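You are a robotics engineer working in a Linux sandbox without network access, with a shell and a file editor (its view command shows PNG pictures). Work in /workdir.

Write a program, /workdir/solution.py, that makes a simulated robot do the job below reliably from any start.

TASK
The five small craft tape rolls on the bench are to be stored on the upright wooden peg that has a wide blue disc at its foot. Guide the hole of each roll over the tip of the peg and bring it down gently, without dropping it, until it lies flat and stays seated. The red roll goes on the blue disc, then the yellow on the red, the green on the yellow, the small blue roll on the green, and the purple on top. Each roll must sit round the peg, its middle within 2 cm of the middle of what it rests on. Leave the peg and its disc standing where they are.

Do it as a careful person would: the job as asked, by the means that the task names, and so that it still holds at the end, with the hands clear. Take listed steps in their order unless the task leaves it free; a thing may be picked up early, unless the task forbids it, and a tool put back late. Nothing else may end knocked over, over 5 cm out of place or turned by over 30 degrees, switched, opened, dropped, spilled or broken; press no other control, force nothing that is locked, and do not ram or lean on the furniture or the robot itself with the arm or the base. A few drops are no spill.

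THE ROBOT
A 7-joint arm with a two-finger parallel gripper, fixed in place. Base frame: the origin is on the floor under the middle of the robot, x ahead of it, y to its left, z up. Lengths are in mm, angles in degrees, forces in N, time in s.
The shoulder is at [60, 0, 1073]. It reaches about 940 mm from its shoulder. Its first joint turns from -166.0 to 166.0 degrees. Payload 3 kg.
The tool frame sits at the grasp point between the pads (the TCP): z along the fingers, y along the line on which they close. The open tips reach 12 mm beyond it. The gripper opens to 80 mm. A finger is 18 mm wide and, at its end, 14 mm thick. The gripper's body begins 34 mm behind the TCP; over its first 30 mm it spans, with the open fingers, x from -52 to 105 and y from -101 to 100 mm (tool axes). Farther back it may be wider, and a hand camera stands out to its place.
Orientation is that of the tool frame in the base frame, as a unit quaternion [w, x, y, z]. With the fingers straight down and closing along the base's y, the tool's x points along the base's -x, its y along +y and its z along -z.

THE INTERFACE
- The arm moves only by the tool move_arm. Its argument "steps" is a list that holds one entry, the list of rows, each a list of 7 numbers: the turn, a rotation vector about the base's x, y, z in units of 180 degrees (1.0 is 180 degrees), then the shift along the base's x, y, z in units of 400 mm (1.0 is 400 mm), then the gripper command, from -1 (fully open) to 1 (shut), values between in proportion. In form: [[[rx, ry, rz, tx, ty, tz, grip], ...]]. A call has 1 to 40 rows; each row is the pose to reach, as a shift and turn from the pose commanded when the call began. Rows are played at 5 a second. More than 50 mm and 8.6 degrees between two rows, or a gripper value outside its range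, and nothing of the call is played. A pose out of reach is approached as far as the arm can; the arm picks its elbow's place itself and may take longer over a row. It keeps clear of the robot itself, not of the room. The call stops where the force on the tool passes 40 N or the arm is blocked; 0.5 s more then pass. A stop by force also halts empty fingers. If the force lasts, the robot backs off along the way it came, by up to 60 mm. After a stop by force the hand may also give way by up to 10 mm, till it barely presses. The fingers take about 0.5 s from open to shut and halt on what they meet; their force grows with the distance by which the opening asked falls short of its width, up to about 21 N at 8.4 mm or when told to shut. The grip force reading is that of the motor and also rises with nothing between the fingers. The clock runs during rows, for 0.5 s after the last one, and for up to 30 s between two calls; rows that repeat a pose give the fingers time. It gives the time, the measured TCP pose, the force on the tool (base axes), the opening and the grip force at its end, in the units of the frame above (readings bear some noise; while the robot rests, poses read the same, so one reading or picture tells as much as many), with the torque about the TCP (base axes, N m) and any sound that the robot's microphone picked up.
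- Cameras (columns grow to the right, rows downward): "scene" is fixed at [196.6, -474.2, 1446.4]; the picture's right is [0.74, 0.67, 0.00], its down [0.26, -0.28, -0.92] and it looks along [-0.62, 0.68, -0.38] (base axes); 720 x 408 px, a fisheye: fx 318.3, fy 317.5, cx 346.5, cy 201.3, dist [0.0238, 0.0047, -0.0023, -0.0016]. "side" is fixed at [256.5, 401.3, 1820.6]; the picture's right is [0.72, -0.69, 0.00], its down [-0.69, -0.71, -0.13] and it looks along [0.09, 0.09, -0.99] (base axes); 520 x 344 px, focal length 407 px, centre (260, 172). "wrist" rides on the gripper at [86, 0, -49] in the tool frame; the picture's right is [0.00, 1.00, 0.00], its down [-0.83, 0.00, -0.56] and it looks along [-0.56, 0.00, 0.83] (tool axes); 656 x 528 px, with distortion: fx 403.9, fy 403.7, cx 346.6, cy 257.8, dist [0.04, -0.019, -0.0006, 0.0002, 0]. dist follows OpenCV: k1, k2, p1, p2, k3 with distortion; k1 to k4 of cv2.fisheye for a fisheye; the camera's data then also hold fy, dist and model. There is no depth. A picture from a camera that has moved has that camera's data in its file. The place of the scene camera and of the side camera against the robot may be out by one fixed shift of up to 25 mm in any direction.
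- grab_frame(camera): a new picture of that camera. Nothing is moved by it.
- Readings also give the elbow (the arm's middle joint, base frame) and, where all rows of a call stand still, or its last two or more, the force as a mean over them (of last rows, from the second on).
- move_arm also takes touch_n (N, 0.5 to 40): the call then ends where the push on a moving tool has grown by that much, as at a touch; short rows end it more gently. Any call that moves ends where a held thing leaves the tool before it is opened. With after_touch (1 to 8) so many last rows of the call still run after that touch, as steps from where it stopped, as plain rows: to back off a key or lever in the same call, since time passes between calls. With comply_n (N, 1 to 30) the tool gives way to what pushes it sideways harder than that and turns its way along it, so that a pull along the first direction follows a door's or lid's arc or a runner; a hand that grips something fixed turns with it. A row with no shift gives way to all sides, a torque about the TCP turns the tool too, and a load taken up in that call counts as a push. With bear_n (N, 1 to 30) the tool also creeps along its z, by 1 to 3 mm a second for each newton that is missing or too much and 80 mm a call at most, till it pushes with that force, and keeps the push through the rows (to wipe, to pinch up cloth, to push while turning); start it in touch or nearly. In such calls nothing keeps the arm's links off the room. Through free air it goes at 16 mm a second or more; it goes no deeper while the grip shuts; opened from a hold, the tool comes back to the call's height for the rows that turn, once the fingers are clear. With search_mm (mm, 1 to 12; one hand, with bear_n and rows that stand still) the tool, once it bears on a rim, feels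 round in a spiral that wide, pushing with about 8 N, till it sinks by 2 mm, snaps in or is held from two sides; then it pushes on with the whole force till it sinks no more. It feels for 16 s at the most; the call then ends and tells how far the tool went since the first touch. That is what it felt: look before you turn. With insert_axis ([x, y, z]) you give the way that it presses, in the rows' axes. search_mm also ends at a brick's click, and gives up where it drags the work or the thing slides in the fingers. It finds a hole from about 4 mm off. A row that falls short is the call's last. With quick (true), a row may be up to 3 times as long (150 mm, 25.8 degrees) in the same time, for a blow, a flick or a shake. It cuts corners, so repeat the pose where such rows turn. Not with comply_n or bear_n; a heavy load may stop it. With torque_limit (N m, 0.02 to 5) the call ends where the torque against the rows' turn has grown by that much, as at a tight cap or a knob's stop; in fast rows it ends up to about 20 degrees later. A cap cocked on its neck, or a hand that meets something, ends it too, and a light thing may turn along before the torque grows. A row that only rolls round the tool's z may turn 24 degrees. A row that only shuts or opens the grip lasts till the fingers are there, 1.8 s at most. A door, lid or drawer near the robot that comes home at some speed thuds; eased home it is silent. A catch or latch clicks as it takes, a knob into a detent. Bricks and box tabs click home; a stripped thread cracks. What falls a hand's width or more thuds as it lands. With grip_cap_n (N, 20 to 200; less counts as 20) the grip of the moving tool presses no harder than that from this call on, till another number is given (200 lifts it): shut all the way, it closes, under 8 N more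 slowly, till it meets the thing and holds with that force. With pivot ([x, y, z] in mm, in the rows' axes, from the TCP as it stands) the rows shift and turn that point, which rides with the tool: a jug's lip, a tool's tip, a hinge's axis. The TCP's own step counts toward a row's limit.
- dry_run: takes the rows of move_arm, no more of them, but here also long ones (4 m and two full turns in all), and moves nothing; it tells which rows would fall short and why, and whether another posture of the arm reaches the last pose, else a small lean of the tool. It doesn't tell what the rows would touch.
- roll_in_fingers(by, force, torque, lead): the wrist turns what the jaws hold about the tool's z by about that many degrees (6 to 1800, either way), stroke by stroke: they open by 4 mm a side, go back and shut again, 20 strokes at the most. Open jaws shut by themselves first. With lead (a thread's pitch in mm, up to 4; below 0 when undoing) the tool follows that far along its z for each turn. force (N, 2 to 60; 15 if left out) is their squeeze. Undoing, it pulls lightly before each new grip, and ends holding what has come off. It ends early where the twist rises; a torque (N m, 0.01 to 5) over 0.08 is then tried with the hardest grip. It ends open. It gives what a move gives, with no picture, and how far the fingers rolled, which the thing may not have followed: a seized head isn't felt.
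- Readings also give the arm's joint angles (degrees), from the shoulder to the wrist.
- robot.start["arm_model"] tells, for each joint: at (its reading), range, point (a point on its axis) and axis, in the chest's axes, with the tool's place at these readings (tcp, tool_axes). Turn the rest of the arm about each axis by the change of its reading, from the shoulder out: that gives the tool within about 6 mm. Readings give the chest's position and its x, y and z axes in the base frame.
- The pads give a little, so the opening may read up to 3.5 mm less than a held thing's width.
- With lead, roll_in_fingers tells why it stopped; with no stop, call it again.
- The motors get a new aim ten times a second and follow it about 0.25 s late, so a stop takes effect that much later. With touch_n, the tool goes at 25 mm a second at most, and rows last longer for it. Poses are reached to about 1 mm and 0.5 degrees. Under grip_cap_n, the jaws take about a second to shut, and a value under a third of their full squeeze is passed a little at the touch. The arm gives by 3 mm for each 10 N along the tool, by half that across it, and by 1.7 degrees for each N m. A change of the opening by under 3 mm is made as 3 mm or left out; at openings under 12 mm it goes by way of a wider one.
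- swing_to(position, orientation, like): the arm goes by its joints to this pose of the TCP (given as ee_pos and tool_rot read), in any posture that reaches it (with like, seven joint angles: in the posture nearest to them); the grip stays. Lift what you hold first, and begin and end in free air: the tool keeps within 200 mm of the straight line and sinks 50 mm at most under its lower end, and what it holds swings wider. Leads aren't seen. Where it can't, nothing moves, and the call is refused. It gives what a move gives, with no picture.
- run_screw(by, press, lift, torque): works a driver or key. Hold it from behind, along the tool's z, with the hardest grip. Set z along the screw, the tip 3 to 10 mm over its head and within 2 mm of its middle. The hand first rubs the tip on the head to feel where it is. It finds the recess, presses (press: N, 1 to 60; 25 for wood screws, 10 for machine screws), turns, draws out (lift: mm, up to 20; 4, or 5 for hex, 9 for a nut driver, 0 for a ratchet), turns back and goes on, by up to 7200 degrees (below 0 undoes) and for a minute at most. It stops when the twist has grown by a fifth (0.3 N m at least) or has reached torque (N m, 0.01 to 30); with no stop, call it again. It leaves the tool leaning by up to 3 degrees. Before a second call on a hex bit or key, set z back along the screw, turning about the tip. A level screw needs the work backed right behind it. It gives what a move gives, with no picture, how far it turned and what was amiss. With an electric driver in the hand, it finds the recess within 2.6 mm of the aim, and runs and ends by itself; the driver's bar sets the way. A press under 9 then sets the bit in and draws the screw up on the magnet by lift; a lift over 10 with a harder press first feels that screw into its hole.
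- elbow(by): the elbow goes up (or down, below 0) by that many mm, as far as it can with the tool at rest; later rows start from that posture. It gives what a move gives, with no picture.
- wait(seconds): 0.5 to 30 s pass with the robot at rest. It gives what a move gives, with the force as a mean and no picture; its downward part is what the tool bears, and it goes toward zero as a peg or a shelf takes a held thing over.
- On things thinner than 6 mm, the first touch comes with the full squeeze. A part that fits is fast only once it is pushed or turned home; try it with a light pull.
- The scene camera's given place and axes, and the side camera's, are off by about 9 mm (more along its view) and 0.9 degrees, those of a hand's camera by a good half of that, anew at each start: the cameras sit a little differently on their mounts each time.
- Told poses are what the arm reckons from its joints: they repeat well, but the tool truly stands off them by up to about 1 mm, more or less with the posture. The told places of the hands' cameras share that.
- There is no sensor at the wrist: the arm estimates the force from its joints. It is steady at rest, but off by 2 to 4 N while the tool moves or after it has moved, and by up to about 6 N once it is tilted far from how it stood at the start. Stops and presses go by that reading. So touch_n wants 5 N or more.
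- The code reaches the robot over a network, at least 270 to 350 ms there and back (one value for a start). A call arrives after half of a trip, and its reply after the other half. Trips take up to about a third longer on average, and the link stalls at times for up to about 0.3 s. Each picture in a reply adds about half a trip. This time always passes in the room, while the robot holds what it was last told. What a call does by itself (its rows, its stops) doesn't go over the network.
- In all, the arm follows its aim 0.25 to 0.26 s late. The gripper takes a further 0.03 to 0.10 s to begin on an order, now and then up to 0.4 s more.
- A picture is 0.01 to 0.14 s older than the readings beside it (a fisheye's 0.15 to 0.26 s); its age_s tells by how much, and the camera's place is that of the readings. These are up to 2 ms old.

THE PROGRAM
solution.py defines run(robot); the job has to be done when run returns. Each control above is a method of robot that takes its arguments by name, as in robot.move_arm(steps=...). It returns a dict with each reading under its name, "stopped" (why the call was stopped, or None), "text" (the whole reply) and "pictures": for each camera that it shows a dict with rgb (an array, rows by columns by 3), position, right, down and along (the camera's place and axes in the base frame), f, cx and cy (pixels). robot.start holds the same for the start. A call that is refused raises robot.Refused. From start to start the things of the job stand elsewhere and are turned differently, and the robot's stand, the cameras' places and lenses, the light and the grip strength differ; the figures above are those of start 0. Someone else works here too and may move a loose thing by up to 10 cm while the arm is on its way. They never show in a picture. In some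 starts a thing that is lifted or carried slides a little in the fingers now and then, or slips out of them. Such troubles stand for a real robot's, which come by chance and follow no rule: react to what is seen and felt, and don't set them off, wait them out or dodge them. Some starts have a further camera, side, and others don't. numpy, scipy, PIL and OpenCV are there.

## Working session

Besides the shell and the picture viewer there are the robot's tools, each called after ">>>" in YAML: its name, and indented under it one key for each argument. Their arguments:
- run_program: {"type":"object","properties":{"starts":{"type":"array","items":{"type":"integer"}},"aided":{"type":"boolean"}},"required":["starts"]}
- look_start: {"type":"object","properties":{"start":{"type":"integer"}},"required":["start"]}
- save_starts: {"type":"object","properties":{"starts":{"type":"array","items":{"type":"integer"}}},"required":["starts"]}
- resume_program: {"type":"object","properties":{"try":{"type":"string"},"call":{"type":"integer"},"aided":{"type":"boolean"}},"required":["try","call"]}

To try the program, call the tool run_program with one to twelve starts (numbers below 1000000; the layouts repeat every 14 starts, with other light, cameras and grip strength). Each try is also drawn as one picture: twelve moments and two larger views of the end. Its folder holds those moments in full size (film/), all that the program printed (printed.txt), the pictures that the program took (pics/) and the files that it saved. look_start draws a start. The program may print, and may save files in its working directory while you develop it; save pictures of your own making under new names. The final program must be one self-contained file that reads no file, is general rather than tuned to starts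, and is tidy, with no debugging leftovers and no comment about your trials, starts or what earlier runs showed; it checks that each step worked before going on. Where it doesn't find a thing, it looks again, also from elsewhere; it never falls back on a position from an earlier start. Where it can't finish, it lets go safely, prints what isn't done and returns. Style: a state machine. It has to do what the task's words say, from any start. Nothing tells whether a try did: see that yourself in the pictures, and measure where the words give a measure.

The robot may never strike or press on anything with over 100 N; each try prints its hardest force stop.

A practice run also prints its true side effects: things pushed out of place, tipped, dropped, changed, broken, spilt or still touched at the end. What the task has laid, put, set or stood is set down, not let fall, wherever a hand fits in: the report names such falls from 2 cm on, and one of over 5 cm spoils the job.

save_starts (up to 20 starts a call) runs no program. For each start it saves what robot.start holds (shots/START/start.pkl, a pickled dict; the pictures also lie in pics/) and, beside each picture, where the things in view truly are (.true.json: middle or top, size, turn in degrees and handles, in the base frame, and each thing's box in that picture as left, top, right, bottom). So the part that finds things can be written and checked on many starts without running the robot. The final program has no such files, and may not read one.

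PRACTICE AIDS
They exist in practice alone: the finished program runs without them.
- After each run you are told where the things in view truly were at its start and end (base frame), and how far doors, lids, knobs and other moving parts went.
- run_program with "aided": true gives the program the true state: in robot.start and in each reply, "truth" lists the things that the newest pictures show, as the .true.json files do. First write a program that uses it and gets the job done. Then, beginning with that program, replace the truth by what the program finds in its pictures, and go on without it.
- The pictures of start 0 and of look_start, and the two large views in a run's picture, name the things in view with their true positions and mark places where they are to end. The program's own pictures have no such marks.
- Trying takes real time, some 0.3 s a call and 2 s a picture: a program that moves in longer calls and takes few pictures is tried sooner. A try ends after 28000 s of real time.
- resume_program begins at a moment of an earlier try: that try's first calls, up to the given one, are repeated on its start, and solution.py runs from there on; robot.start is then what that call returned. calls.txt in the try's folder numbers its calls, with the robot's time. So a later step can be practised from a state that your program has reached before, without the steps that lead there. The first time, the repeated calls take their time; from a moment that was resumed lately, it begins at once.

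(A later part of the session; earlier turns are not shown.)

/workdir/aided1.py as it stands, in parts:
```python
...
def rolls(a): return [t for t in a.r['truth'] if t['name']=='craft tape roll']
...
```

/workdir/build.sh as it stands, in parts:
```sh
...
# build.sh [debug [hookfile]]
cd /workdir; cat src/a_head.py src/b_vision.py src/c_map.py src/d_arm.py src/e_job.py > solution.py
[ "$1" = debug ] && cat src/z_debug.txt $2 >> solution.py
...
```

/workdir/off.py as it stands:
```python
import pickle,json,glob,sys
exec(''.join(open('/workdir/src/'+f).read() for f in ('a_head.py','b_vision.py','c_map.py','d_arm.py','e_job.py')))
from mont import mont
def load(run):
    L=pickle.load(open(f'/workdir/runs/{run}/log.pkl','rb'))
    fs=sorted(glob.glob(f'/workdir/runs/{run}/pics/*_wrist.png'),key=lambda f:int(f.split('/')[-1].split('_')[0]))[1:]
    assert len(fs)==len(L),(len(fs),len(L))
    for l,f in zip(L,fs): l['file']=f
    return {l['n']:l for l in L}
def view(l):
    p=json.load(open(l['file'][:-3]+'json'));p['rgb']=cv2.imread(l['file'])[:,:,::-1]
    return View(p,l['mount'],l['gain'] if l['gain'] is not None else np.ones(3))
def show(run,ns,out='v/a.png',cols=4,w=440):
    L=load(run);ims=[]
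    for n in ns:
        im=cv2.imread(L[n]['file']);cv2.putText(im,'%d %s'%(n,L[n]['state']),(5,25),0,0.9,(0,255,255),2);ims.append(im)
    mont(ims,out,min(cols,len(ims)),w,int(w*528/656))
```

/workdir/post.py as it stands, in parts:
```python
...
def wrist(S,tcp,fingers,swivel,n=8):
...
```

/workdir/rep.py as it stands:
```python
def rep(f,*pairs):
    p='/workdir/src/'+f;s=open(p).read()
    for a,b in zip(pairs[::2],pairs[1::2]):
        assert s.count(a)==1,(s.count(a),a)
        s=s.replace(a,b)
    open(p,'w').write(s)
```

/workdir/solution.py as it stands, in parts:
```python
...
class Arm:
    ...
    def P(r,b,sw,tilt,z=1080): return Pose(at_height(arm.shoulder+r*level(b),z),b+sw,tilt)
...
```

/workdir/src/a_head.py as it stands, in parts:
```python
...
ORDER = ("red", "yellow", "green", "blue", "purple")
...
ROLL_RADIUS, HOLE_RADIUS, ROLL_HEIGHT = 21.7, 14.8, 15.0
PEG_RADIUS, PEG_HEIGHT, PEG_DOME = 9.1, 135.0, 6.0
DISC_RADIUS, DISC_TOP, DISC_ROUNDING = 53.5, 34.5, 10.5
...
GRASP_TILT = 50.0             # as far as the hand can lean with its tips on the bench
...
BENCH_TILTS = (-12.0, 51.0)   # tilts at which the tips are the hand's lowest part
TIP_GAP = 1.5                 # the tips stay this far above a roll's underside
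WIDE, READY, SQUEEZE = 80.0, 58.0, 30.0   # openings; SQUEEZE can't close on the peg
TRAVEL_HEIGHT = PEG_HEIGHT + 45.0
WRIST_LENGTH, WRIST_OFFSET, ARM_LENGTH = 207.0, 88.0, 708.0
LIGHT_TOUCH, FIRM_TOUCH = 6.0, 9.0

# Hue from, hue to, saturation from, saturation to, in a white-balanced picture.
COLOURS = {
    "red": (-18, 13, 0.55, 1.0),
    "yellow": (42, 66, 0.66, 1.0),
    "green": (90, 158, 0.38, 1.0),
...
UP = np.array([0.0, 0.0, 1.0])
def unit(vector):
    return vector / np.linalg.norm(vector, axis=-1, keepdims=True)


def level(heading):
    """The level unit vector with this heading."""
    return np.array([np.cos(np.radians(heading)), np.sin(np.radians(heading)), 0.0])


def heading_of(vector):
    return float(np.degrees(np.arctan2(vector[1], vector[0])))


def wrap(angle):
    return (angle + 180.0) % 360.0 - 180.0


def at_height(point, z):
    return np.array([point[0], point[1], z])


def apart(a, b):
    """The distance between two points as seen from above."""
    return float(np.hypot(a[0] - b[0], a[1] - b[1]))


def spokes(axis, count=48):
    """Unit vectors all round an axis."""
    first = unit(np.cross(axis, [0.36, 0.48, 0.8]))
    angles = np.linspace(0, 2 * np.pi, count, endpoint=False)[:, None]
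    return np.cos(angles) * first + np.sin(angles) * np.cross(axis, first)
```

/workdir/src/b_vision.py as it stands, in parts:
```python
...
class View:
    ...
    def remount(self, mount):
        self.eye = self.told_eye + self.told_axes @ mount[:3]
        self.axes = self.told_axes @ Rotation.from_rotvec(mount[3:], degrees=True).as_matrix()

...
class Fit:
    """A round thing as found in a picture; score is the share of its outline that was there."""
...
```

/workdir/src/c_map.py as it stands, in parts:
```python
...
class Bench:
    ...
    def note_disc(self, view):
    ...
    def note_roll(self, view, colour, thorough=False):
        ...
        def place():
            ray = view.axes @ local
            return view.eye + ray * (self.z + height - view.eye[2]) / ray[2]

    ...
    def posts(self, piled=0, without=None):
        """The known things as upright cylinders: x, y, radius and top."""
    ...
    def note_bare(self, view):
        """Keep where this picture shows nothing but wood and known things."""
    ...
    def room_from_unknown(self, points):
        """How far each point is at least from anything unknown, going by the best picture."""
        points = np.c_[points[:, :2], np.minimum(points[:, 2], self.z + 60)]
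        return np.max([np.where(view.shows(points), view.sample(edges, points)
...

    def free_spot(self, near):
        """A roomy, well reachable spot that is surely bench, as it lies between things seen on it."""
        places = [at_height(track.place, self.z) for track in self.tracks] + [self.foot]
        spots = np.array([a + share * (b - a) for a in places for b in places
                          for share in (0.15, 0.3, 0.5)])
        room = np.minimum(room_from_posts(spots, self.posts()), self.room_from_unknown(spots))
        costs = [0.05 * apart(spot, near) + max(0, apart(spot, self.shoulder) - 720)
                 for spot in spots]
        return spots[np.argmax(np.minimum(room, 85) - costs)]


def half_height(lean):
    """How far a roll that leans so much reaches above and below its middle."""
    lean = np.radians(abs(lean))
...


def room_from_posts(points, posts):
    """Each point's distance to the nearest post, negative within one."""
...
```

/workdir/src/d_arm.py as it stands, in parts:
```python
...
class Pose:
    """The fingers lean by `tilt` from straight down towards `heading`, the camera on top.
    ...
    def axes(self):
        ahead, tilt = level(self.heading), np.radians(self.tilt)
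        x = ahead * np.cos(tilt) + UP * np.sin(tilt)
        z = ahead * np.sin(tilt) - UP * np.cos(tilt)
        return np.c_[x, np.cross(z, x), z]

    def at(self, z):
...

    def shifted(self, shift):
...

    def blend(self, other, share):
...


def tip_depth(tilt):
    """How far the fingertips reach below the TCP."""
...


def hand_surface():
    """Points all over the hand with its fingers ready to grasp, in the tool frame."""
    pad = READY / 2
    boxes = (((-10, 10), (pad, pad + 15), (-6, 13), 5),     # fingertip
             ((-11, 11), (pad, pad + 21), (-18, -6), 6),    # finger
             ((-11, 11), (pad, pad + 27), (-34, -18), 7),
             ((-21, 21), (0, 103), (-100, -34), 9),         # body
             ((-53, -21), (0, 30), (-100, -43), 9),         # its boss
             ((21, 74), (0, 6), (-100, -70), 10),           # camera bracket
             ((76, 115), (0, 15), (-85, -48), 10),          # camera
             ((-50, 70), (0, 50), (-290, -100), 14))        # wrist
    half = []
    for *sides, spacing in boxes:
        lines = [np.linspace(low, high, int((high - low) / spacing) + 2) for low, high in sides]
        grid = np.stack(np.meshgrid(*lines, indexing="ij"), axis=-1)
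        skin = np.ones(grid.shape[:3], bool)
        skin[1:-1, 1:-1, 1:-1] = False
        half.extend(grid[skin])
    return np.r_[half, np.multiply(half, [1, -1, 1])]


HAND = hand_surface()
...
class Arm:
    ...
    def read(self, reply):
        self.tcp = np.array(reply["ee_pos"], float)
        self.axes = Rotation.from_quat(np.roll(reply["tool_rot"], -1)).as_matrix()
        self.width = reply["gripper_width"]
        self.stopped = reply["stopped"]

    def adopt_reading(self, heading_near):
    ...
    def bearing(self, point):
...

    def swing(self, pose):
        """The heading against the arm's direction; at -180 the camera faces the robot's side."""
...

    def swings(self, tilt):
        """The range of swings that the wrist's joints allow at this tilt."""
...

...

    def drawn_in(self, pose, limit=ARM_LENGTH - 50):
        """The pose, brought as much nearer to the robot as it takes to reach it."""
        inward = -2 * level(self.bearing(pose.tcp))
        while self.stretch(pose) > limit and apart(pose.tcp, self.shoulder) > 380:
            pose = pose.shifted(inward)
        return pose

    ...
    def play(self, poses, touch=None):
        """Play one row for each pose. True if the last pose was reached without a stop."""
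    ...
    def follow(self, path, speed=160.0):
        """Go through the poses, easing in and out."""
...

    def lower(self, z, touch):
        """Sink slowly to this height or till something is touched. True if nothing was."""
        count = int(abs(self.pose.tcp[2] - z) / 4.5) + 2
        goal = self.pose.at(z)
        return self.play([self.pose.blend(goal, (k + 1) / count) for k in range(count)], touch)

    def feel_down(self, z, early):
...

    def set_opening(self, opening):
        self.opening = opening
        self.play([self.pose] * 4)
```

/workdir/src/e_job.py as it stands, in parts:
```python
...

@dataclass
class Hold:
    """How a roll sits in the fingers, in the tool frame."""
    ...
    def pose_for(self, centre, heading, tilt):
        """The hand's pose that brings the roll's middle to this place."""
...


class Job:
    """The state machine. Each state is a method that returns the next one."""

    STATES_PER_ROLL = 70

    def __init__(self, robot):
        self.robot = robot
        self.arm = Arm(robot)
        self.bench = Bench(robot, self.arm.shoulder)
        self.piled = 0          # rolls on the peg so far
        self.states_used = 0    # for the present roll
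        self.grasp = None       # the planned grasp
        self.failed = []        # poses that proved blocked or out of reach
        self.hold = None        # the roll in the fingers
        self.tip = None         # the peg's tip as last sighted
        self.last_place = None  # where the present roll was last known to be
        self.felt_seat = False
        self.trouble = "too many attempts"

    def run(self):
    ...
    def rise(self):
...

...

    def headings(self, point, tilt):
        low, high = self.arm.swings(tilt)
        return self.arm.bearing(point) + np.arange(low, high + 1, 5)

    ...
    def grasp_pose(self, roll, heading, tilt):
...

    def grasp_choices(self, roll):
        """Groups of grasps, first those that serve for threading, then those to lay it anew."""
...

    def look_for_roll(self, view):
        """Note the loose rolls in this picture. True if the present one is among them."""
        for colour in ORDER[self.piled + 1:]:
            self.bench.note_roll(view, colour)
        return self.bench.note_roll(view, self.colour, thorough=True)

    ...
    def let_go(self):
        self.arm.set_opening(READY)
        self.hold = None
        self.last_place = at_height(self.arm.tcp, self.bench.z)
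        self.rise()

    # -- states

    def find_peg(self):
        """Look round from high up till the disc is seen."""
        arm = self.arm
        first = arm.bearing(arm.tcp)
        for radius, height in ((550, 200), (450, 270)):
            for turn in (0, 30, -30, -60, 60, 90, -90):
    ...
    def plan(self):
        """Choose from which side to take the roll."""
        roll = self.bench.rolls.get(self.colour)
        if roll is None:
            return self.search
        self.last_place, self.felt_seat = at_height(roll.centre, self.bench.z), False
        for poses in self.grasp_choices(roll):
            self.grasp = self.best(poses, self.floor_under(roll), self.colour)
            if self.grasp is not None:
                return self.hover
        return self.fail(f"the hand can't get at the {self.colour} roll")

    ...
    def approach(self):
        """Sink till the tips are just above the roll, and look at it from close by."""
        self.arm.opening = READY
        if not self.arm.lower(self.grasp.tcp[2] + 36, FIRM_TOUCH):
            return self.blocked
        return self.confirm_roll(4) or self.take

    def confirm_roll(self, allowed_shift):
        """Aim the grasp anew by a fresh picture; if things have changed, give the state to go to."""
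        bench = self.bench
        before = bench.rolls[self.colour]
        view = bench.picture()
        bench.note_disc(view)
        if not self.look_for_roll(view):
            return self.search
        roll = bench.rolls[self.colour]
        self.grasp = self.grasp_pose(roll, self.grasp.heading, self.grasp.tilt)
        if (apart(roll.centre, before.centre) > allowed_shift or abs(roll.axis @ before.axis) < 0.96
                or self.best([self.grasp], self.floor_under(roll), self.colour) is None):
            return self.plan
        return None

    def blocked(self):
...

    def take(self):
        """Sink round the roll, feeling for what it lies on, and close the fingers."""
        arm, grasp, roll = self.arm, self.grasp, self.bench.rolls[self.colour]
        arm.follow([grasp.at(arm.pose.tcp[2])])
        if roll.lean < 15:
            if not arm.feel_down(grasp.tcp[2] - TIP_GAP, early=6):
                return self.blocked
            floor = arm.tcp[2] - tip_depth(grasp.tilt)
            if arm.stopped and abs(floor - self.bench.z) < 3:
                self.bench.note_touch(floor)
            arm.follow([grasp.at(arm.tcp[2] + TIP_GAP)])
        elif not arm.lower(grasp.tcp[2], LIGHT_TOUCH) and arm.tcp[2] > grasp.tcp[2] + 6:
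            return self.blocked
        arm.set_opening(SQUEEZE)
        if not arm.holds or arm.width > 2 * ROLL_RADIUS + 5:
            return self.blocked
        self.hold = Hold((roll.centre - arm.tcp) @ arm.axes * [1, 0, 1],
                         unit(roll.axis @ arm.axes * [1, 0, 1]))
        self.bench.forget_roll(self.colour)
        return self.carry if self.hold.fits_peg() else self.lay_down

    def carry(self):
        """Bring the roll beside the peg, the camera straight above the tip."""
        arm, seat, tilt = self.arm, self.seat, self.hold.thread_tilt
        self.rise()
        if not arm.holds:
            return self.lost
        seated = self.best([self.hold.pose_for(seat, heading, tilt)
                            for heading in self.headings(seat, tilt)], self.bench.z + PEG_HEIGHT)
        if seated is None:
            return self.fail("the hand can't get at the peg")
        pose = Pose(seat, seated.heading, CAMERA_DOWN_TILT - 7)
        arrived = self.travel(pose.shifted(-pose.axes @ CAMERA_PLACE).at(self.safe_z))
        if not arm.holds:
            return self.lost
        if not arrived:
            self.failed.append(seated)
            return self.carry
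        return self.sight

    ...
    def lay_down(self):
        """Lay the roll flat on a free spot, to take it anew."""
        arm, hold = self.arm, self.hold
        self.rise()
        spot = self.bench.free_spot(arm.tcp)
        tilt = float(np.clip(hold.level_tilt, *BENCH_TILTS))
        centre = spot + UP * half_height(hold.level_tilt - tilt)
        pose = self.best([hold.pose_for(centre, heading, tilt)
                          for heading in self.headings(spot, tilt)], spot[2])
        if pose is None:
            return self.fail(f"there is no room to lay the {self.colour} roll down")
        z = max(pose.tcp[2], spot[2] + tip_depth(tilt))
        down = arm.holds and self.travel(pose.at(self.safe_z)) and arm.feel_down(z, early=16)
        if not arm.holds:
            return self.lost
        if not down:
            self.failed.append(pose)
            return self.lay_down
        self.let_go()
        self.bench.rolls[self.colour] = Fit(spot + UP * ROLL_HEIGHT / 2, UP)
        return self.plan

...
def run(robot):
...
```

View /workdir/runs/010_start1/film.png

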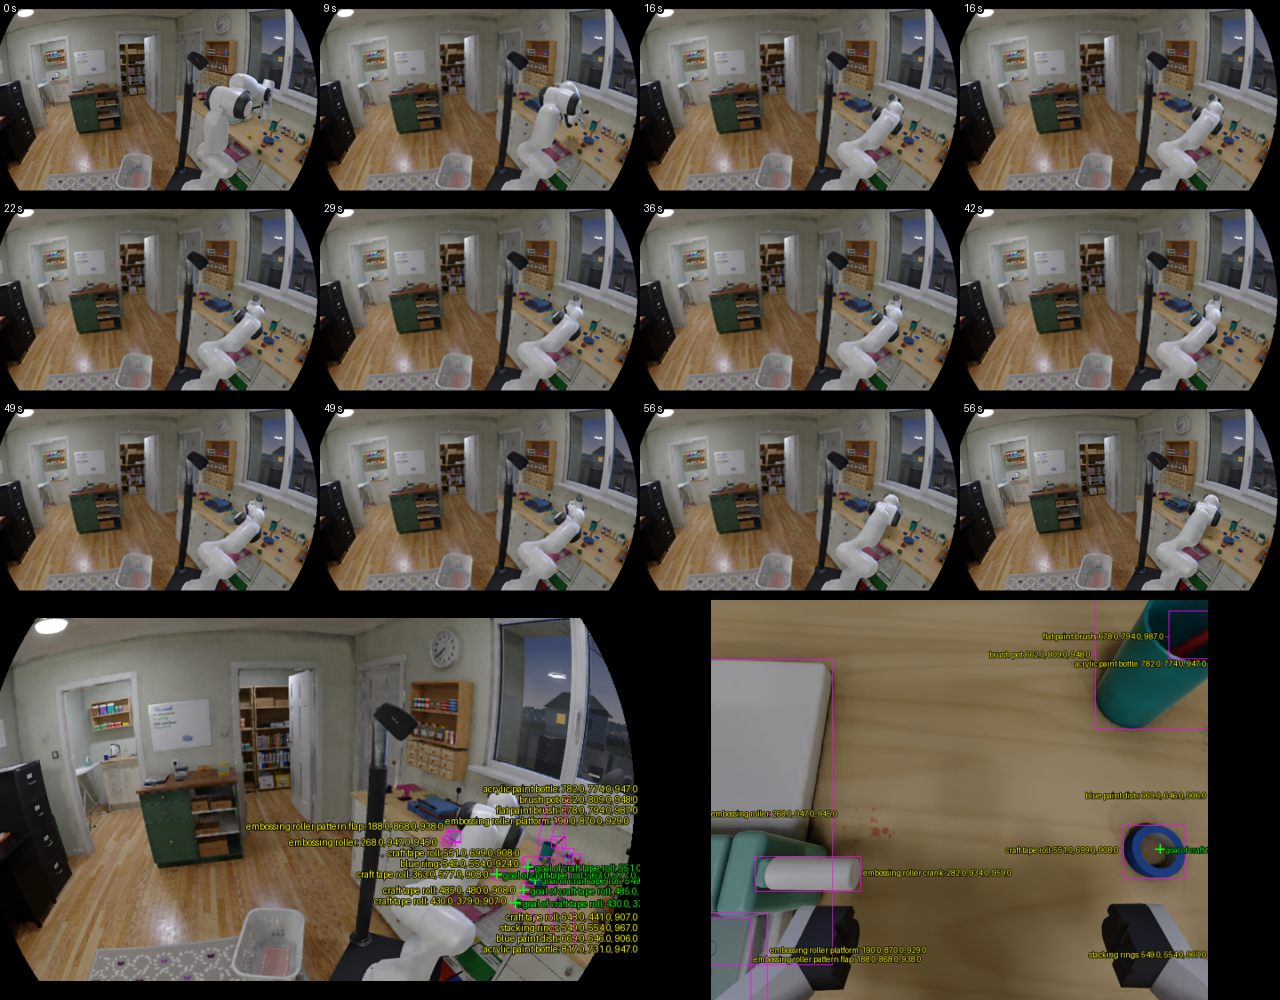

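```bash
cd /workdir && mkdir -p bak && cp -r src bak/src_008 && python3 - <<'EOF'
from rep import rep
rep('a_head.py',
'''WIDE, READY, SQUEEZE = 80.0, 58.0, 30.0 ''','''WIDE, READY, SQUEEZE = 80.0, 54.0, 30.0 ''',
'''WRIST_LENGTH, WRIST_OFFSET, ARM_LENGTH = 207.0, 88.0, 708.0
LIGHT_TOUCH, FIRM_TOUCH = 6.0, 9.0
''','''LIGHT_TOUCH, FIRM_TOUCH = 6.0, 9.0

# The arm: shoulder to elbow, elbow to the wrist's hinge, and from there on to the TCP.
UPPER_ARM, FOREARM, FOREARM_BEND, ARM_LENGTH = 326.6, 392.8, 12.1, 714.0
WRIST_OFFSET, WRIST_LENGTH = 88.0, 207.0
''')
rep('d_arm.py',
'''def hand_surface():
    """Points all over the hand with its fingers ready to grasp, in the tool frame."""''',
'''def tube(start, end, radius):
    """Points all over a cylinder."""
    around = radius * spokes(unit(end - start), 24)
    rings = np.linspace(start, end, int(np.linalg.norm(end - start) / 14) + 2)[:, None] + around
    caps = [cap + share * around[::skip] for cap in (start, end)
            for share, skip in ((0.7, 1), (0.4, 2), (0.15, 6))]
    return np.vstack([*rings, *caps])


def hand_surface():
    """Points all over the hand with its fingers ready to grasp, in the tool frame."""''',
'''             ((-50, 70), (0, 50), (-290, -100), 14))        # wrist''',
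'''             ((-30, 30), (0, 94), (-142, -100), 11))        # flange with its grip and plug''',
'''    return np.r_[half, np.multiply(half, [1, -1, 1])]''',
'''    return np.r_[half, np.multiply(half, [1, -1, 1]), tube(-100 * UP, -290 * UP, 47)]''',
'''        self.width = reply["gripper_width"]
''','''        self.width = reply["gripper_width"]
        self.elbow = np.array(reply["elbow"], float)
''',
'''    def drawn_in(self''','''    def wrist(self, pose, swivel):
        """The middle and axis of the wrist's hinge, the forearm's direction and the elbow."""
        fingers = pose.axes[:, 2]
        back = pose.tcp - WRIST_LENGTH * fingers
        forearm = unit(back - self.shoulder)
        for _ in range(7):
            hinge = unit(np.cross(forearm, fingers))
            middle = back + WRIST_OFFSET * np.cross(hinge, fingers)
            span = np.linalg.norm(middle - self.shoulder)
            outward = (middle - self.shoulder) / span
            left = unit(np.cross(UP, outward))
            upward = turned(np.cross(outward, left), left, swivel)
            slope = np.degrees(np.arccos(min(
                1.0, (FOREARM ** 2 + span ** 2 - UPPER_ARM ** 2) / (2 * FOREARM * span))))
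            forearm = unit(0.3 * forearm + turned(outward, upward, -slope - FOREARM_BEND))
        return middle, hinge, forearm, middle - FOREARM * turned(outward, upward, -slope)

    def swivel(self):
        """How far the elbow stands to the left of its highest place."""
        return min(range(-90, 91, 4), key=lambda swivel: np.linalg.norm(
            self.wrist(self.pose, swivel)[3] - self.elbow))

    def surface(self, pose, swivels):
        """Points all over the hand, the wrist and the forearm, for each of these elbow places."""
        parts = [pose.tcp + HAND @ pose.axes.T]
        for swivel in swivels:
            middle, hinge, forearm, _ = self.wrist(pose, swivel)
            parts += [tube(middle - 56 * hinge, middle + 130 * hinge, 50),
                      tube(middle, pose.tcp - WRIST_LENGTH * pose.axes[:, 2], 50),
                      tube(middle + 85 * hinge, middle + 30 * hinge - 200 * forearm, 48)]
        return np.vstack(parts)

    def drawn_in(self''',
'''    def lower(self, z, touch):
        """Sink slowly to this height or till something is touched. True if nothing was."""
        count = int(abs(self.pose.tcp[2] - z) / 4.5) + 2
        goal = self.pose.at(z)
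        return self.play([self.pose.blend(goal, (k + 1) / count) for k in range(count)], touch)
''','''    def creep(self, goal, touch):
        """Go slowly to the goal or till something is touched. True if nothing was."""
        count = int(np.linalg.norm(goal.tcp - self.pose.tcp) / 4.5) + 2
        return self.play([self.pose.blend(goal, (k + 1) / count) for k in range(count)], touch)

    def lower(self, z, touch):
        return self.creep(self.pose.at(z), touch)
''',
'''    def set_opening(self''','''    def raise_elbow(self):
        if abs(self.swivel()) > 25:
            self.read(self.robot.elbow(by=250))

    def set_opening(self''')
rep('a_head.py','''def level(heading):
    """The level unit vector with this heading."""
    return np.array([np.cos(np.radians(heading)), np.sin(np.radians(heading)), 0.0])
''','''def turned(vector, towards, angle):
    """A unit vector, turned towards another that is square to it."""
    return np.cos(np.radians(angle)) * vector + np.sin(np.radians(angle)) * towards


def level(heading):
    """The level unit vector with this heading."""
    return turned(*np.eye(3)[:2], heading)
''')
rep('d_arm.py','''        ahead, tilt = level(self.heading), np.radians(self.tilt)
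        x = ahead * np.cos(tilt) + UP * np.sin(tilt)
        z = ahead * np.sin(tilt) - UP * np.cos(tilt)
        return np.c_[x, np.cross(z, x), z]
''','''        ahead = level(self.heading)
        return np.c_[turned(ahead, UP, self.tilt), level(self.heading - 90),
                     turned(-UP, ahead, self.tilt)]
''')
s=open('src/e_job.py').read()
hold=s[s.index('@dataclass\nclass Hold'):s.index('class Job:')]
open('src/d_plan.py','w').write('''# ---------------------------------------------------------------- choosing poses

'''+hold+'''class Planner:
    """Chooses poses that are within reach and clear of everything but the roll in question."""

    DOUBT = 200.0   # the cost of a pose like one that failed, or of tips on something unknown

    def __init__(self, arm, bench, piled, failed):
        self.arm, self.bench, self.failed = arm, bench, failed
        self.posts = bench.posts(piled, without=ORDER[piled])
        swivel = arm.swivel()
        self.swivels = (swivel - 10, swivel + 10)

    def headings(self, point, tilt):
        low, high = self.arm.swings(tilt)
        return self.arm.bearing(point) + np.arange(low, high + 1, 5)

    def merit(self, pose, floor):
        """How good a pose is to sink into, over this floor; -inf if blocked or out of reach."""
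        arm, bench = self.arm, self.bench
        top = bench.z + TRAVEL_HEIGHT
        stretch = max(arm.stretch(pose), arm.stretch(pose.at(top)))
        if stretch > ARM_LENGTH:
            return -np.inf
        points = arm.surface(pose, self.swivels)
        wrist_room = points[len(HAND):, 2].min() - bench.z
        points = points[points[:, 2] < top]
        room = room_from_posts(points, self.posts[self.posts[:, 3] > floor + 4]).min(initial=1000)
        if room < 2.5 or wrist_room < 12:
            return -np.inf
        unknown = bench.room_from_unknown(points)
        doubts = int(np.any(unknown[points[:, 2] < bench.z + 20] < 1))
        doubts += sum(apart(pose.tcp, other.tcp) < 20 and abs(pose.tilt - other.tilt) < 10
                      and abs(pose.heading - other.heading) < 22 for other in self.failed)
        sideways = abs(wrap(arm.swing(pose)))
        return (min(room, 10) + 0.3 * min(room, 25) + 0.1 * min(wrist_room, 60)
                - np.clip(8 - unknown.min(), 0, 16) - 0.04 * np.sum(unknown < 0)
                - 0.12 * max(0, 55 - sideways) - 0.02 * max(0, sideways - 70)
                - 0.08 * max(0, stretch - 660) - 0.008 * abs(pose.heading - arm.pose.heading)
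                - self.DOUBT * doubts)

    def best(self, poses, floor, doubts=2, way=(0,)):
        """The pose that is best all along a way of shifts, with so many doubts at most, or None."""
        merits = [min(self.merit(pose.shifted(shift), floor) for shift in way) for pose in poses]
        if max(merits, default=-np.inf) < -self.DOUBT * (doubts + 0.8):
            return None
        return poses[int(np.argmax(merits))]

    def setting(self, hold, centre, tilt, floor):
        """The best pose that brings the held roll to this place, or None."""
        return self.best([hold.pose_for(centre, heading, tilt)
                          for heading in self.headings(centre, tilt)], floor)

    def floor_under(self, roll):
        lowest = roll.centre[2] - half_height(roll.lean)
        if apart(roll.centre, self.bench.foot) < DISC_RADIUS:
            return max(lowest, self.bench.z + DISC_TOP)
        return lowest if lowest > self.bench.z + 7 else self.bench.z

    def grasps(self, roll, tilts):
        floor = self.floor_under(roll)
        return [Pose(roll.centre - 0.1 * tilt * level(heading), heading, tilt)
                .at(max(roll.centre[2] + 2, floor + tip_depth(tilt) + TIP_GAP))
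                for tilt in tilts for heading in self.headings(roll.centre, tilt)]

    def grasp_groups(self, roll):
        """Groups of grasps, first those that serve for threading, then those to lay it anew."""
        if roll.lean < 15:
            for tilt in (GRASP_TILT, 43, 30, 15, 0):
                yield self.grasps(roll, [tilt])
            return
        poses = self.grasps(roll, range(-10, 51, 10))
        holds = [Hold(np.zeros(3), roll.axis @ pose.axes) for pose in poses]
        for skew, lean_left in ((5, 10), (5, 32), (15, 42), (28, 55)):
            yield [pose for pose, hold in zip(poses, holds)
                   if abs(hold.axis[1]) < np.sin(np.radians(skew))
                   and abs(hold.level_tilt - np.clip(hold.level_tilt, *BENCH_TILTS)) < lean_left]

    def grasp(self, roll, doubts):
        """The best pose in which to take the roll, or None."""
        poses = (self.best(group, self.floor_under(roll), doubts)
                 for group in self.grasp_groups(roll))
        return next((pose for pose in poses if pose is not None), None)

    def hook(self, roll, doubts):
        """A pose with one fingertip in the roll's hole, and a pull to where it can be grasped."""
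        if roll.lean >= 15 or self.floor_under(roll) > self.bench.z:
            return None, None
        hooks = [Pose(roll.centre - 0.05 * tilt * level(heading)
                      + (READY / 2 + 7.5) * level(heading + side), heading, tilt)
                 .at(self.bench.z + ROLL_HEIGHT / 2 + tip_depth(tilt))
                 for side in (90, -90) for tilt in (GRASP_TILT, 40, 28)
                 for heading in self.headings(roll.centre, tilt)]
        middle = self.bench.middle()
        pulls = [length * level(heading_of(middle - roll.centre) + turn) for length in (50, 90)
                 for turn in (0, 30, -30, 60, -60, 90, -90)]
        for pull in pulls:
            way = np.linspace(0, pull, 4)
            room = self.bench.room(roll.centre + way[1:], self.posts)
            if room.min() > ROLL_RADIUS + 5 and self.grasp(Fit(roll.centre + pull, UP), 0):
                pose = self.best(hooks, self.bench.z, doubts, way)
                if pose is not None:
                    return pose, pull
        return None, None


''')
s=s.replace(hold,'')
a=s.index('    def headings(self');b=s.index('    def look_for_roll(')
s=s[:a]+'''    def planner(self):
        return Planner(self.arm, self.bench, self.piled, self.failed)

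'''+s[b:]
open('src/e_job.py','w').write(s)
rep('c_map.py','''        room = np.minimum(room_from_posts(spots, self.posts()), self.room_from_unknown(spots))
''','',
'''np.minimum(room, 85) - costs''','''np.minimum(self.room(spots, self.posts()), 85) - costs''',
'''    def free_spot(self''','''    def room(self, points, posts):
        return np.minimum(room_from_posts(points, posts), self.room_from_unknown(points))

    def free_spot(self''')
rep('e_job.py','''        self.grasp = None       # the planned grasp
''','''        self.grasp = None       # the planned pose at the roll
        self.pull = None        # how the roll is to be drawn, if it can't be grasped where it is
''',
'''        for poses in self.grasp_choices(roll):
            self.grasp = self.best(poses, self.floor_under(roll), self.colour)
            if self.grasp is not None:
''','''        self.rise()
        self.arm.raise_elbow()
        planner = self.planner()
        for doubts in range(3):
            self.grasp, self.pull = planner.grasp(roll, doubts), None
            if self.grasp is None:
                self.grasp, self.pull = planner.hook(roll, doubts)
            if self.grasp is not None:
''',
'''        return self.confirm_roll(4) or self.take
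''','''        return self.confirm_roll(4) or (self.take if self.pull is None else self.draw_out)
''',
'''        self.grasp = self.grasp_pose(roll, self.grasp.heading, self.grasp.tilt)
        if (apart(roll.centre, before.centre) > allowed_shift or abs(roll.axis @ before.axis) < 0.96
                or self.best([self.grasp], self.floor_under(roll), self.colour) is None):
            return self.plan
        return None
''','''        if apart(roll.centre, before.centre) > allowed_shift or abs(roll.axis @ before.axis) < 0.96:
            return self.plan
        self.grasp = self.grasp.shifted(roll.centre - before.centre)
        planner = self.planner()
        return None if planner.best([self.grasp], planner.floor_under(roll)) else self.blocked
''',
'''    def take(self):''','''    def draw_out(self):
        """Slide the roll, by a fingertip in its hole, to where it can be grasped."""
        arm, hook, roll = self.arm, self.grasp, self.bench.rolls[self.colour]
        arm.follow([hook.at(arm.pose.tcp[2])])
        drawn = arm.creep(hook, FIRM_TOUCH) and arm.creep(hook.shifted(self.pull), FIRM_TOUCH)
        self.bench.rolls[self.colour] = Fit(roll.centre + at_height(arm.tcp - hook.tcp, 0), UP)
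        return self.plan if drawn else self.blocked

    def take(self):''',
'''        seated = self.best([self.hold.pose_for(seat, heading, tilt)
                            for heading in self.headings(seat, tilt)], self.bench.z + PEG_HEIGHT)
''','''        seated = self.planner().setting(self.hold, seat, tilt, self.bench.z + PEG_HEIGHT)
''',
'''        pose = self.best([hold.pose_for(centre, heading, tilt)
                          for heading in self.headings(spot, tilt)], spot[2])
''','''        pose = self.planner().setting(hold, centre, tilt, spot[2])
''')
EOF
sed -i 's#src/d_arm.py src/e_job.py#src/d_arm.py src/d_plan.py src/e_job.py#' build.sh; sed -i "s#'d_arm.py','e_job.py'#'d_arm.py','d_plan.py','e_job.py'#" off.py; sed -i "s/ blocked take / blocked draw_out take /" src/z_debug.txt; ./build.sh debug
cat > mc.py <<'EOF'
# map of how a roll at each place could be got at, on the logged survey of a run
from off import *
import time,re
from multiprocessing import Pool
def setup(run):
    L=load(run);n=int(run.split('start')[1].split('_')[0])
    st=pickle.load(open(f'shots/{n%14}/start.pkl','rb'));st.setdefault('stopped',None)
    class R: start=st
    job=Job(R);b=job.bench;vs=[]
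    for l in L.values():
        if l['state'] not in('find_peg','survey'): break
        v=view(l);v.remount(b.mount)
        if b.note_disc(v) or b.foot is not None:
            for c in ORDER: b.note_roll(v,c)
        if l['state']=='survey': vs.append(v)
    b.calibrated=True
    for v in vs: b.note_bare(v)
    a=job.arm;a.pose=Pose(at_height(b.foot,1080)-140*level(a.bearing(b.foot)-45),a.bearing(b.foot)-45,62);a.elbow=a.wrist(a.pose,0)[3]
    return job
def one(run):
    job=setup(run);b=job.bench;rs=dict(b.rolls);rng=np.random.default_rng(0);out=[]
    for k,c in enumerate(ORDER):
        job.piled=k;b.rolls={x:rs[x] for x in ORDER[k:]};res='';bad=[]
        for i in range(N+1):
            for _ in range(50):
                p=rs[c].centre+(rng.uniform(40,100)*level(rng.uniform(0,360)) if i else 0)
                if b.room(p[None],b.posts(k,c))[0]>ROLL_RADIUS+10: break
            roll=b.rolls[c]=Fit(p,UP);pl=job.planner();t=time.process_time();r='X'
            for d in range(3):
                g=pl.grasp(roll,d)
                if g: r=('.' if g.tilt==50 else ',' if g.tilt>40 else 'r') if d==0 else 'D';break
                g,pull=pl.hook(roll,d)
                if g: r='h' if d==0 else 'H';break
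            if i==0: r+='%5.0f '%job.arm.swing(g)
            res+=r
            if r in 'XDH': bad.append('%s(%.0f,%.0f r%.0f %.0fs)'%(r,*p[:2],apart(p,job.arm.shoulder),time.process_time()-t))
        out.append('%s %-6s %s %s'%(run,c,res,' '.join(bad)))
    return '\n'.join(out)
N=20
if __name__=='__main__':
    cv2.setNumThreads(1)
    runs=['007_start%d'%i for i in range(1,9)]+['008_start%d'%i for i in range(9,15)]
    with Pool() as p:
        for o in p.imap(one,runs): print(o,flush=True)
EOF
nproc; export OMP_NUM_THREADS=1 OPENBLAS_NUM_THREADS=1; time timeout 570 python3 mc.py
```

```text
ok (2808, 3)
2
007_start1 red    . -315 .....,....,...,..... 
007_start1 yellow . -275 .................... 
007_start1 green  .  -96 .................... 
007_start1 blue   .  -60 .hX..X.XXX.X..X...hX X(637,735 r934 4s) X(588,659 r844 7s) X(612,699 r891 9s) X(575,755 r914 14s) X(553,793 r933 13s) X(593,773 r939 9s) X(612,739 r922 9s) X(578,777 r934 10s)
007_start1 purple . -320 ,................... 
007_start2 red    . -300 .................... 
007_start2 yellow .  -55 .......,............ 
007_start2 green  . -330 .................... 
007_start2 blue   . -310 ...h........h.,..... 
007_start2 purple .  -25 .................... 
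007_start3 red    . -240 .................... 
007_start3 yellow .  -25 .................... 
007_start3 green  . -315 .........,.......... 
007_start3 blue   .  -35 .................... 
007_start3 purple .  -50 .................... 
007_start4 red    . -130 .................... 
007_start4 yellow . -310 .................... 
007_start4 green  .  -70 ......,........,.... 
007_start4 blue   .  -35 .................... 
007_start4 purple .  -55 .................... 
007_start5 red    .  -70 ,.............,,..., 
007_start5 yellow . -290 .................... 
007_start5 green  . -310 .................... 
007_start5 blue   .  -60 .X,,..h...,.X...Xh., X(554,678 r839 0s) X(564,741 r897 7s) X(542,767 r906 11s)
007_start5 purple . -295 ........r.....,r.... 
007_start6 red    . -100 ..r,................ 
007_start6 yellow .  -45 .................... 
007_start6 green  . -310 .................... 
007_start6 blue   . -300 .................... 
007_start6 purple . -325 .................... 
007_start7 red    . -140 .................... 
007_start7 yellow . -290 .................... 
007_start7 green  .  -90 .................... 
007_start7 blue   . -320 .................... 
007_start7 purple . -325 .................... 
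007_start8 red    .  -90 r.............,..... 
007_start8 yellow . -280 .................... 
007_start8 green  . -310 .................... 
007_start8 blue   .  -45 .................... 
007_start8 purple . -325 ....h.,.....,....... 
008_start9 red    . -305 .................... 
008_start9 yellow . -325 .................... 
008_start9 green  . -130 .................... 
008_start9 blue   .  -30 .................... 
008_start9 purple .  -55 .................... 
008_start10 red    . -185 ..................., 
008_start10 yellow . -264 .................... 
008_start10 green  . -320 .................... 
008_start10 blue   .  -25 .................... 
008_start10 purple . -320 .................... 
008_start11 red    .  -85 .................... 
008_start11 yellow . -280 .................... 
008_start11 green  . -315 .,.................. 
008_start11 blue   . -290 .................... 
008_start11 purple . -300 .................... 
008_start12 red    . -155 ..............,...., 
008_start12 yellow . -289 .................... 
008_start12 green  . -125 .................... 
008_start12 blue   . -295 .................... 
008_start12 purple .  -85 .................... 
008_start13 red    . -305 .............,...... 
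008_start13 yellow . -310 .................... 
008_start13 green  .  -80 .................... 
008_start13 blue   .  -30 ..hX...............X X(468,737 r842 1s) X(470,746 r851 6s)
008_start13 purple .  -30 .................... multiprocessing.pool.RemoteTraceback: 
"""
Traceback (most recent call last):
  File "/workdir/mc.py", line 34, in one
    if i==0: r+='%5.0f '%job.arm.swing(g)
                         ~~~~~~~~~~~~~^^^
  File "<string>", line 619, in swing
AttributeError: 'NoneType' object has no attribute 'heading'
"""

The above exception was the direct cause of the following exception:

Traceback (most recent call last):
  File "/workdir/mc.py", line 44, in <module>
    for o in p.imap(one,runs): print(o,flush=True)
             ~~~~~~^^^^^^^^^^
AttributeError: 'NoneType' object has no attribute 'heading'

real	4m2.166s
user	7m51.131s
sys	0m0.490s
```

```bash
cd /workdir && cat > far.py <<'EOF'
from mc import *
job=setup('008_start14');b=job.bench;a=job.arm;job.piled=3
posts=b.posts(3,'blue')[:4]
def ev(pose,sv):
    pts=a.surface(pose,[sv]);m,h,f,e=a.wrist(pose,sv)
    return a.stretch(pose),a.stretch(pose.at(1080)),room_from_posts(pts[pts[:,2]<1080],posts).min(),pts[len(HAND):,2].min()-b.z,np.degrees(np.arccos(f@pose.axes[:,2]))
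for p in ((471,767),(526,779)):
  p=np.array([*p,907.5])
  for off in (0,34.5,47.5):
    print('roll',p,'finger off',off)
    for tilt in (50,40,30,20):
        s=''
        for sw in (-60,-50,-40,-30,-20,-10,0):
            h=a.bearing(p)+sw
            pose=Pose(p-(0.05 if off else .1)*tilt*level(h)+off*level(h+90),h,tilt).at(b.z+tip_depth(tilt)+(7.5 if off else 1.5))
            r=[ev(pose,sv) for sv in (-25,0)]
            s+=' |%3d: %3.0f/%3.0f'%(sw,*r[0][:2])+(' p%3.0f/%3.0f b%3.0f/%3.0f'%(r[0][2],r[1][2],r[0][3],r[1][3]) if r[0][0]<716 else '')
        print(tilt,s)
EOF
python3 far.py; grep -A12 "^TAKE 3" runs/006_start0/dbg.txt | head -8 | cut -c1-150
```

```text
roll [471.  767.  907.5] finger off 0
50  |-60: 717/726 |-50: 696/703 p-12/-12 b 23/ 19 |-40: 680/685 p-12/-12 b 20/ 16 |-30: 668/671 p-18/-18 b 14/ 10 |-20: 661/661 p-19/-19 b  7/  2 |-10: 657/656 p-18/-18 b -3/ -4 |  0: 656/654 p-15/-15 b-10/118
40  |-60: 725/739 |-50: 707/720 p -4/ -4 b 47/ 43 |-40: 692/703 p -7/ -7 b 43/ 39 |-30: 681/691 p-17/-17 b 38/ 35 |-20: 673/682 p -8/ -8 b 34/ 32 |-10: 669/676 p -5/ -5 b 32/ 39 |  0: 668/674 p -6/ -6 b 40/ 70
30  |-60: 736/755 |-50: 721/739 |-40: 709/726 p -7/ -7 b 74/ 73 |-30: 700/716 p -7/ -7 b 73/ 73 |-20: 693/708 p -8/ -8 b 73/ 77 |-10: 689/703 p -2/ -2 b 78/ 86 |  0: 688/702 p  1/  1 b 87/103
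20  |-60: 749/772 |-50: 739/761 |-40: 731/752 |-30: 724/745 |-20: 719/739 |-10: 716/736 p  9/  9 b119/123 |  0: 715/735 p  5/  7 b126/132
roll [471.  767.  907.5] finger off 34.5
50  |-60: 750/759 |-50: 726/734 |-40: 706/711 p -1/ -1 b 17/ 14 |-30: 689/693 p -3/ -3 b 15/ 11 |-20: 676/677 p -0/ -0 b 10/  5 |-10: 666/666 p -8/ -8 b  3/ -2 |  0: 659/657 p -8/ -8 b -4/ -4
40  |-60: 758/772 |-50: 737/749 |-40: 718/729 |-30: 702/712 p  2/  2 b 42/ 40 |-20: 689/697 p  4/  4 b 39/ 38 |-10: 678/686 p  1/  1 b 38/ 43 |  0: 670/677 p -8/ -8 b 44/ 67
30  |-60: 768/786 |-50: 751/768 |-40: 735/751 |-30: 720/736 |-20: 708/723 p 10/ 10 b 80/ 82 |-10: 698/712 p 11/ 11 b 83/ 90 |  0: 690/704 p 10/ 10 b 91/105
20  |-60: 781/803 |-50: 768/789 |-40: 755/776 |-30: 744/764 |-20: 733/753 |-10: 724/744 |  0: 716/737
roll [471.  767.  907.5] finger off 47.5
50  |-60: 762/771 |-50: 737/745 |-40: 715/721 p 11/ 11 b 12/ 10 |-30: 697/700 p  5/  5 b 13/  9 |-20: 681/683 p  4/  4 b  9/  4 |-10: 669/669 p  1/  1 b  3/ -2 |  0: 659/658 p -8/ -8 b -3/ -4
40  |-60: 770/784 |-50: 748/760 |-40: 728/739 |-30: 710/720 p  9/  9 b 41/ 39 |-20: 694/703 p 10/ 10 b 39/ 38 |-10: 681/689 p 10/ 10 b 38/ 43 |  0: 671/678 p  3/  3 b 43/ 64
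30  |-60: 780/798 |-50: 762/779 |-40: 744/760 |-30: 728/743 |-20: 713/728 p 15/ 15 b 80/ 82 |-10: 701/715 p 20/ 20 b 83/ 89 |  0: 690/705 p 13/ 13 b 90/103
20  |-60: 793/815 |-50: 779/800 |-40: 765/785 |-30: 751/771 |-20: 738/758 |-10: 727/747 |  0: 717/737
roll [526.  779.  907.5] finger off 0
50  |-60: 754/763 |-50: 733/740 |-40: 717/722 |-30: 705/708 p-12/-12 b  2/ -2 |-20: 698/698 p -7/ -7 b -4/ -7 |-10: 694/693 p -6/ -6 b-10/ -9 |  0: 693/691 p -7/ -8 b -4/ 33
40  |-60: 762/776 |-50: 744/756 |-40: 730/740 |-30: 718/728 |-20: 711/719 p -7/ -5 b 32/ 34 |-10: 707/713 p -5/ -8 b 36/ 44 |  0: 705/712 p -6/ -4 b 50/ 70
30  |-60: 773/791 |-50: 759/776 |-40: 747/763 |-30: 737/752 |-20: 731/745 |-10: 727/740 |  0: 725/739
20  |-60: 787/809 |-50: 777/798 |-40: 768/789 |-30: 761/781 |-20: 756/776 |-10: 753/773 |  0: 752/771
roll [526.  779.  907.5] finger off 34.5
50  |-60: 787/796 |-50: 763/770 |-40: 743/748 |-30: 726/730 |-20: 713/714 p -3/ -4 b -1/ -3 |-10: 703/703 p -7/ -6 b -4/ -3 |  0: 696/695 p -9/ -6 b -0/ 23
40  |-60: 795/808 |-50: 774/786 |-40: 755/766 |-30: 739/749 |-20: 726/734 |-10: 715/723 p -5/ -6 b 43/ 49 |  0: 708/714 p -5/ -5 b 53/ 69
30  |-60: 805/823 |-50: 788/805 |-40: 772/788 |-30: 758/773 |-20: 745/760 |-10: 735/749 |  0: 727/741
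20  |-60: 819/839 |-50: 805/826 |-40: 793/813 |-30: 781/801 |-20: 770/790 |-10: 761/780 |  0: 754/773
roll [526.  779.  907.5] finger off 47.5
50  |-60: 799/808 |-50: 774/782 |-40: 752/758 |-30: 734/737 |-20: 718/720 |-10: 706/706 p -5/ -4 b -4/ -3 |  0: 697/695 p -9/ -9 b -1/ 19
40  |-60: 807/820 |-50: 785/797 |-40: 765/776 |-30: 747/756 |-20: 731/740 |-10: 719/726 |  0: 708/715 p -7/ -2 b 52/ 67
30  |-60: 817/835 |-50: 799/815 |-40: 781/797 |-30: 765/780 |-20: 751/765 |-10: 738/752 |  0: 728/742
20  |-60: 830/851 |-50: 816/836 |-40: 802/822 |-30: 788/808 |-20: 776/795 |-10: 764/783 |  0: 755/774
TAKE 3 swing -14  TRUE [471.0, 767.0, 908.0] tilt 0 tool [-19.3  -1.   40.1] 
    #77 t=186 [468.7, 763.2, 952.6] w 58.2 q [48, 59, 25, 58, -42, 41, -145] F [-1.5, -0.2, 1.5] 
    #78 t=190 [468.5, 763.3, 915.0] w 58.2 q [49, 62, 24, 58, -42, 38, -144] F [-1.1, -1.6, 6.4] 
    #79 t=191 [468.7, 764.1, 914.9] w 57.9 q [49, 62, 24, 58, -42, 38, -145] F [-2.3, -1.6, 5.5] 
    #80 t=193 [469.0, 763.6, 914.9] w 43.5 q [49, 62, 24, 58, -42, 38, -144] F [-1.9, -0.2, 5.3] mean force: [-1.85, -0.2, 5.24]
LAY_DOWN 3 swing -14 hold [-1.7 -0.   8.6] 30 TRUE [471.0, 766.0, 908.0] tilt 0 tool [-0.8 -0.1  7.5] 
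    #81 t=196 [468.7, 763.2, 1076.5] w 43.5 q [49, 54, 29, 50, -37, 54, -152] F [-0.8, 0.1, 0.7] 
    #82 t=199 [308.1, 659.9, 1079.0] w 43.5 q [56, 23, 22, 93, -42, 60, -94] F [-1.1, -0.9, 0.5] 
```

```bash
cd /workdir && python3 - <<'EOF'
from rep import rep
rep('d_arm.py','''tube(middle - 56 * hinge, middle + 130 * hinge, 50)''','''tube(middle - 52 * hinge, middle + 124 * hinge, 46)''',
'''pose.axes[:, 2], 50)''','''pose.axes[:, 2], 47)''',
'''tube(middle + 85 * hinge, middle + 30 * hinge - 200 * forearm, 48)''','''tube(middle + 85 * hinge, middle + 30 * hinge - 200 * forearm, 45)''')
s=open('src/d_arm.py').read()
a=s.index('def hand_surface');b=s.index('HAND = ')
s=s[:a]+'''def box(xs, ys, zs, spacing):
    """Points all over a box."""
    lines = [np.linspace(low, high, int((high - low) / spacing) + 2) for low, high in (xs, ys, zs)]
    grid = np.stack(np.meshgrid(*lines, indexing="ij"), axis=-1)
    skin = np.ones(grid.shape[:3], bool)
    skin[1:-1, 1:-1, 1:-1] = False
    return grid[skin]


def hand_surface():
    """Points all over the hand with its fingers ready to grasp, in the tool frame."""
    pad = READY / 2
    finger = np.r_[box((-10, 10), (pad, pad + 15), (-6, 13), 5),
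                   box((-11, 11), (pad, pad + 21), (-18, -6), 6),
                   box((-11, 11), (pad, pad + 27), (-34, -18), 7)]
    return np.r_[finger, finger * [1, -1, 1],
                 box((-21, 21), (-103, 103), (-100, -34), 9),    # body
                 box((-53, -21), (-30, 30), (-100, -43), 9),     # its boss
                 box((21, 74), (-6, 6), (-100, -70), 10),        # camera bracket
                 box((76, 115), (-15, 15), (-85, -48), 10),      # camera
                 box((-12, 12), (40, 98), (-124, -100), 10),     # plug
                 box((-30, 30), (-89, -30), (-142, -100), 10),   # guiding grip
                 tube(-100 * UP, -290 * UP, 45)]


'''+s[b:]
open('src/d_arm.py','w').write(s)
EOF
cat > far.py <<'EOF'
from mc import *
job=setup('008_start14');b=job.bench;a=job.arm;job.piled=3
posts=b.posts(3,'blue')[:4]
def ok(pose,svs):
    for sv in svs:
        pts=a.surface(pose,[sv])
        if pts[len(HAND):,2].min()-b.z<10 or room_from_posts(pts[pts[:,2]<1040],posts).min()<2.5: return False
    return True
def feas(p,offs,svs,top):
    for off in offs:
      for tilt in (50,43,36,30,22,15):
        for sw in list(range(-70,1,5))+list(range(-330,-290,5)):
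            h=a.bearing(p)+sw
            pose=Pose(p-(0.05 if off else .1)*tilt*level(h)+off*level(h+(90 if sw>-180 else -90)),h,tilt).at(b.z+tip_depth(tilt)+(7.5 if off else 1.5))
            if a.stretch(pose)>714 or a.stretch(pose.at(1080))>714+top: continue
            if room_from_posts(pose.tcp+HAND@pose.axes.T,posts).min()<2.5: continue
            for sv in svs:
                m,hh,f,e=a.wrist(pose,sv)
                if np.linalg.norm(m-a.shoulder)>715 or f@pose.axes[:,2]>np.cos(np.radians(14)): continue
                if ok(pose,(sv-8,sv+8)): return ('.' if tilt>40 else 'r') if off==0 else 'h'
    return 'X'
B=a.bearing(b.foot)
def row(r):
    s='%d '%r
    for offs,svs,top in (((0,34.5),[-10],0),((0,34.5),[-10],25),((0,47.5),[-10],25),((0,34.5),[0,30,60],0),((0,34.5),[0,30,60],25),((0,47.5),[0,30,60],25)):
        s+='  '+''.join(feas(at_height(a.shoulder+r*level(B+np.degrees(l/755)),907.5),offs,svs,top) for l in range(120,-41,-20))
    return s
with Pool() as P:
    for s in P.imap(row,range(925,839,-14)): print(s,flush=True)
EOF
export OMP_NUM_THREADS=1 OPENBLAS_NUM_THREADS=1; time python3 far.py
```

```text
925   hhhXXXXXX  hhhXXXXXX  hhhXXXXXX  ....XXXXX  ....XXXXX  ....XXXXX
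911   ...hXXXXX  ...hXXXXX  ...hhXXXX  ......XXX  ......XXX  ......hXX
897   ...hXXXXX  ...rhXXXX  ...rhXXXX  .....rhXX  .....r.XX  .....r.hX
883   ...rrhXXX  ...rrrXXr  ...rrrXhr  ....rhhhX  ....rrhhh  ....rrhhh
869   ..rrhhhXX  ..rrrrrrr  ..rrrrrrr  ...rhhhXX  ...rrrrrr  ...rrrrrr
855   ...rhhXXX  ...rrrrhh  ...rrrrhh  ...rhhXXX  ...rrrrhh  ...rrrrhh
841   ...rhhXXX  ...rrhhhX  ...rrhhhh  ...rhhXXX  ....rhhhX  ....rhhhh
real	0m9.810s
user	0m15.143s
sys	0m0.165s
```

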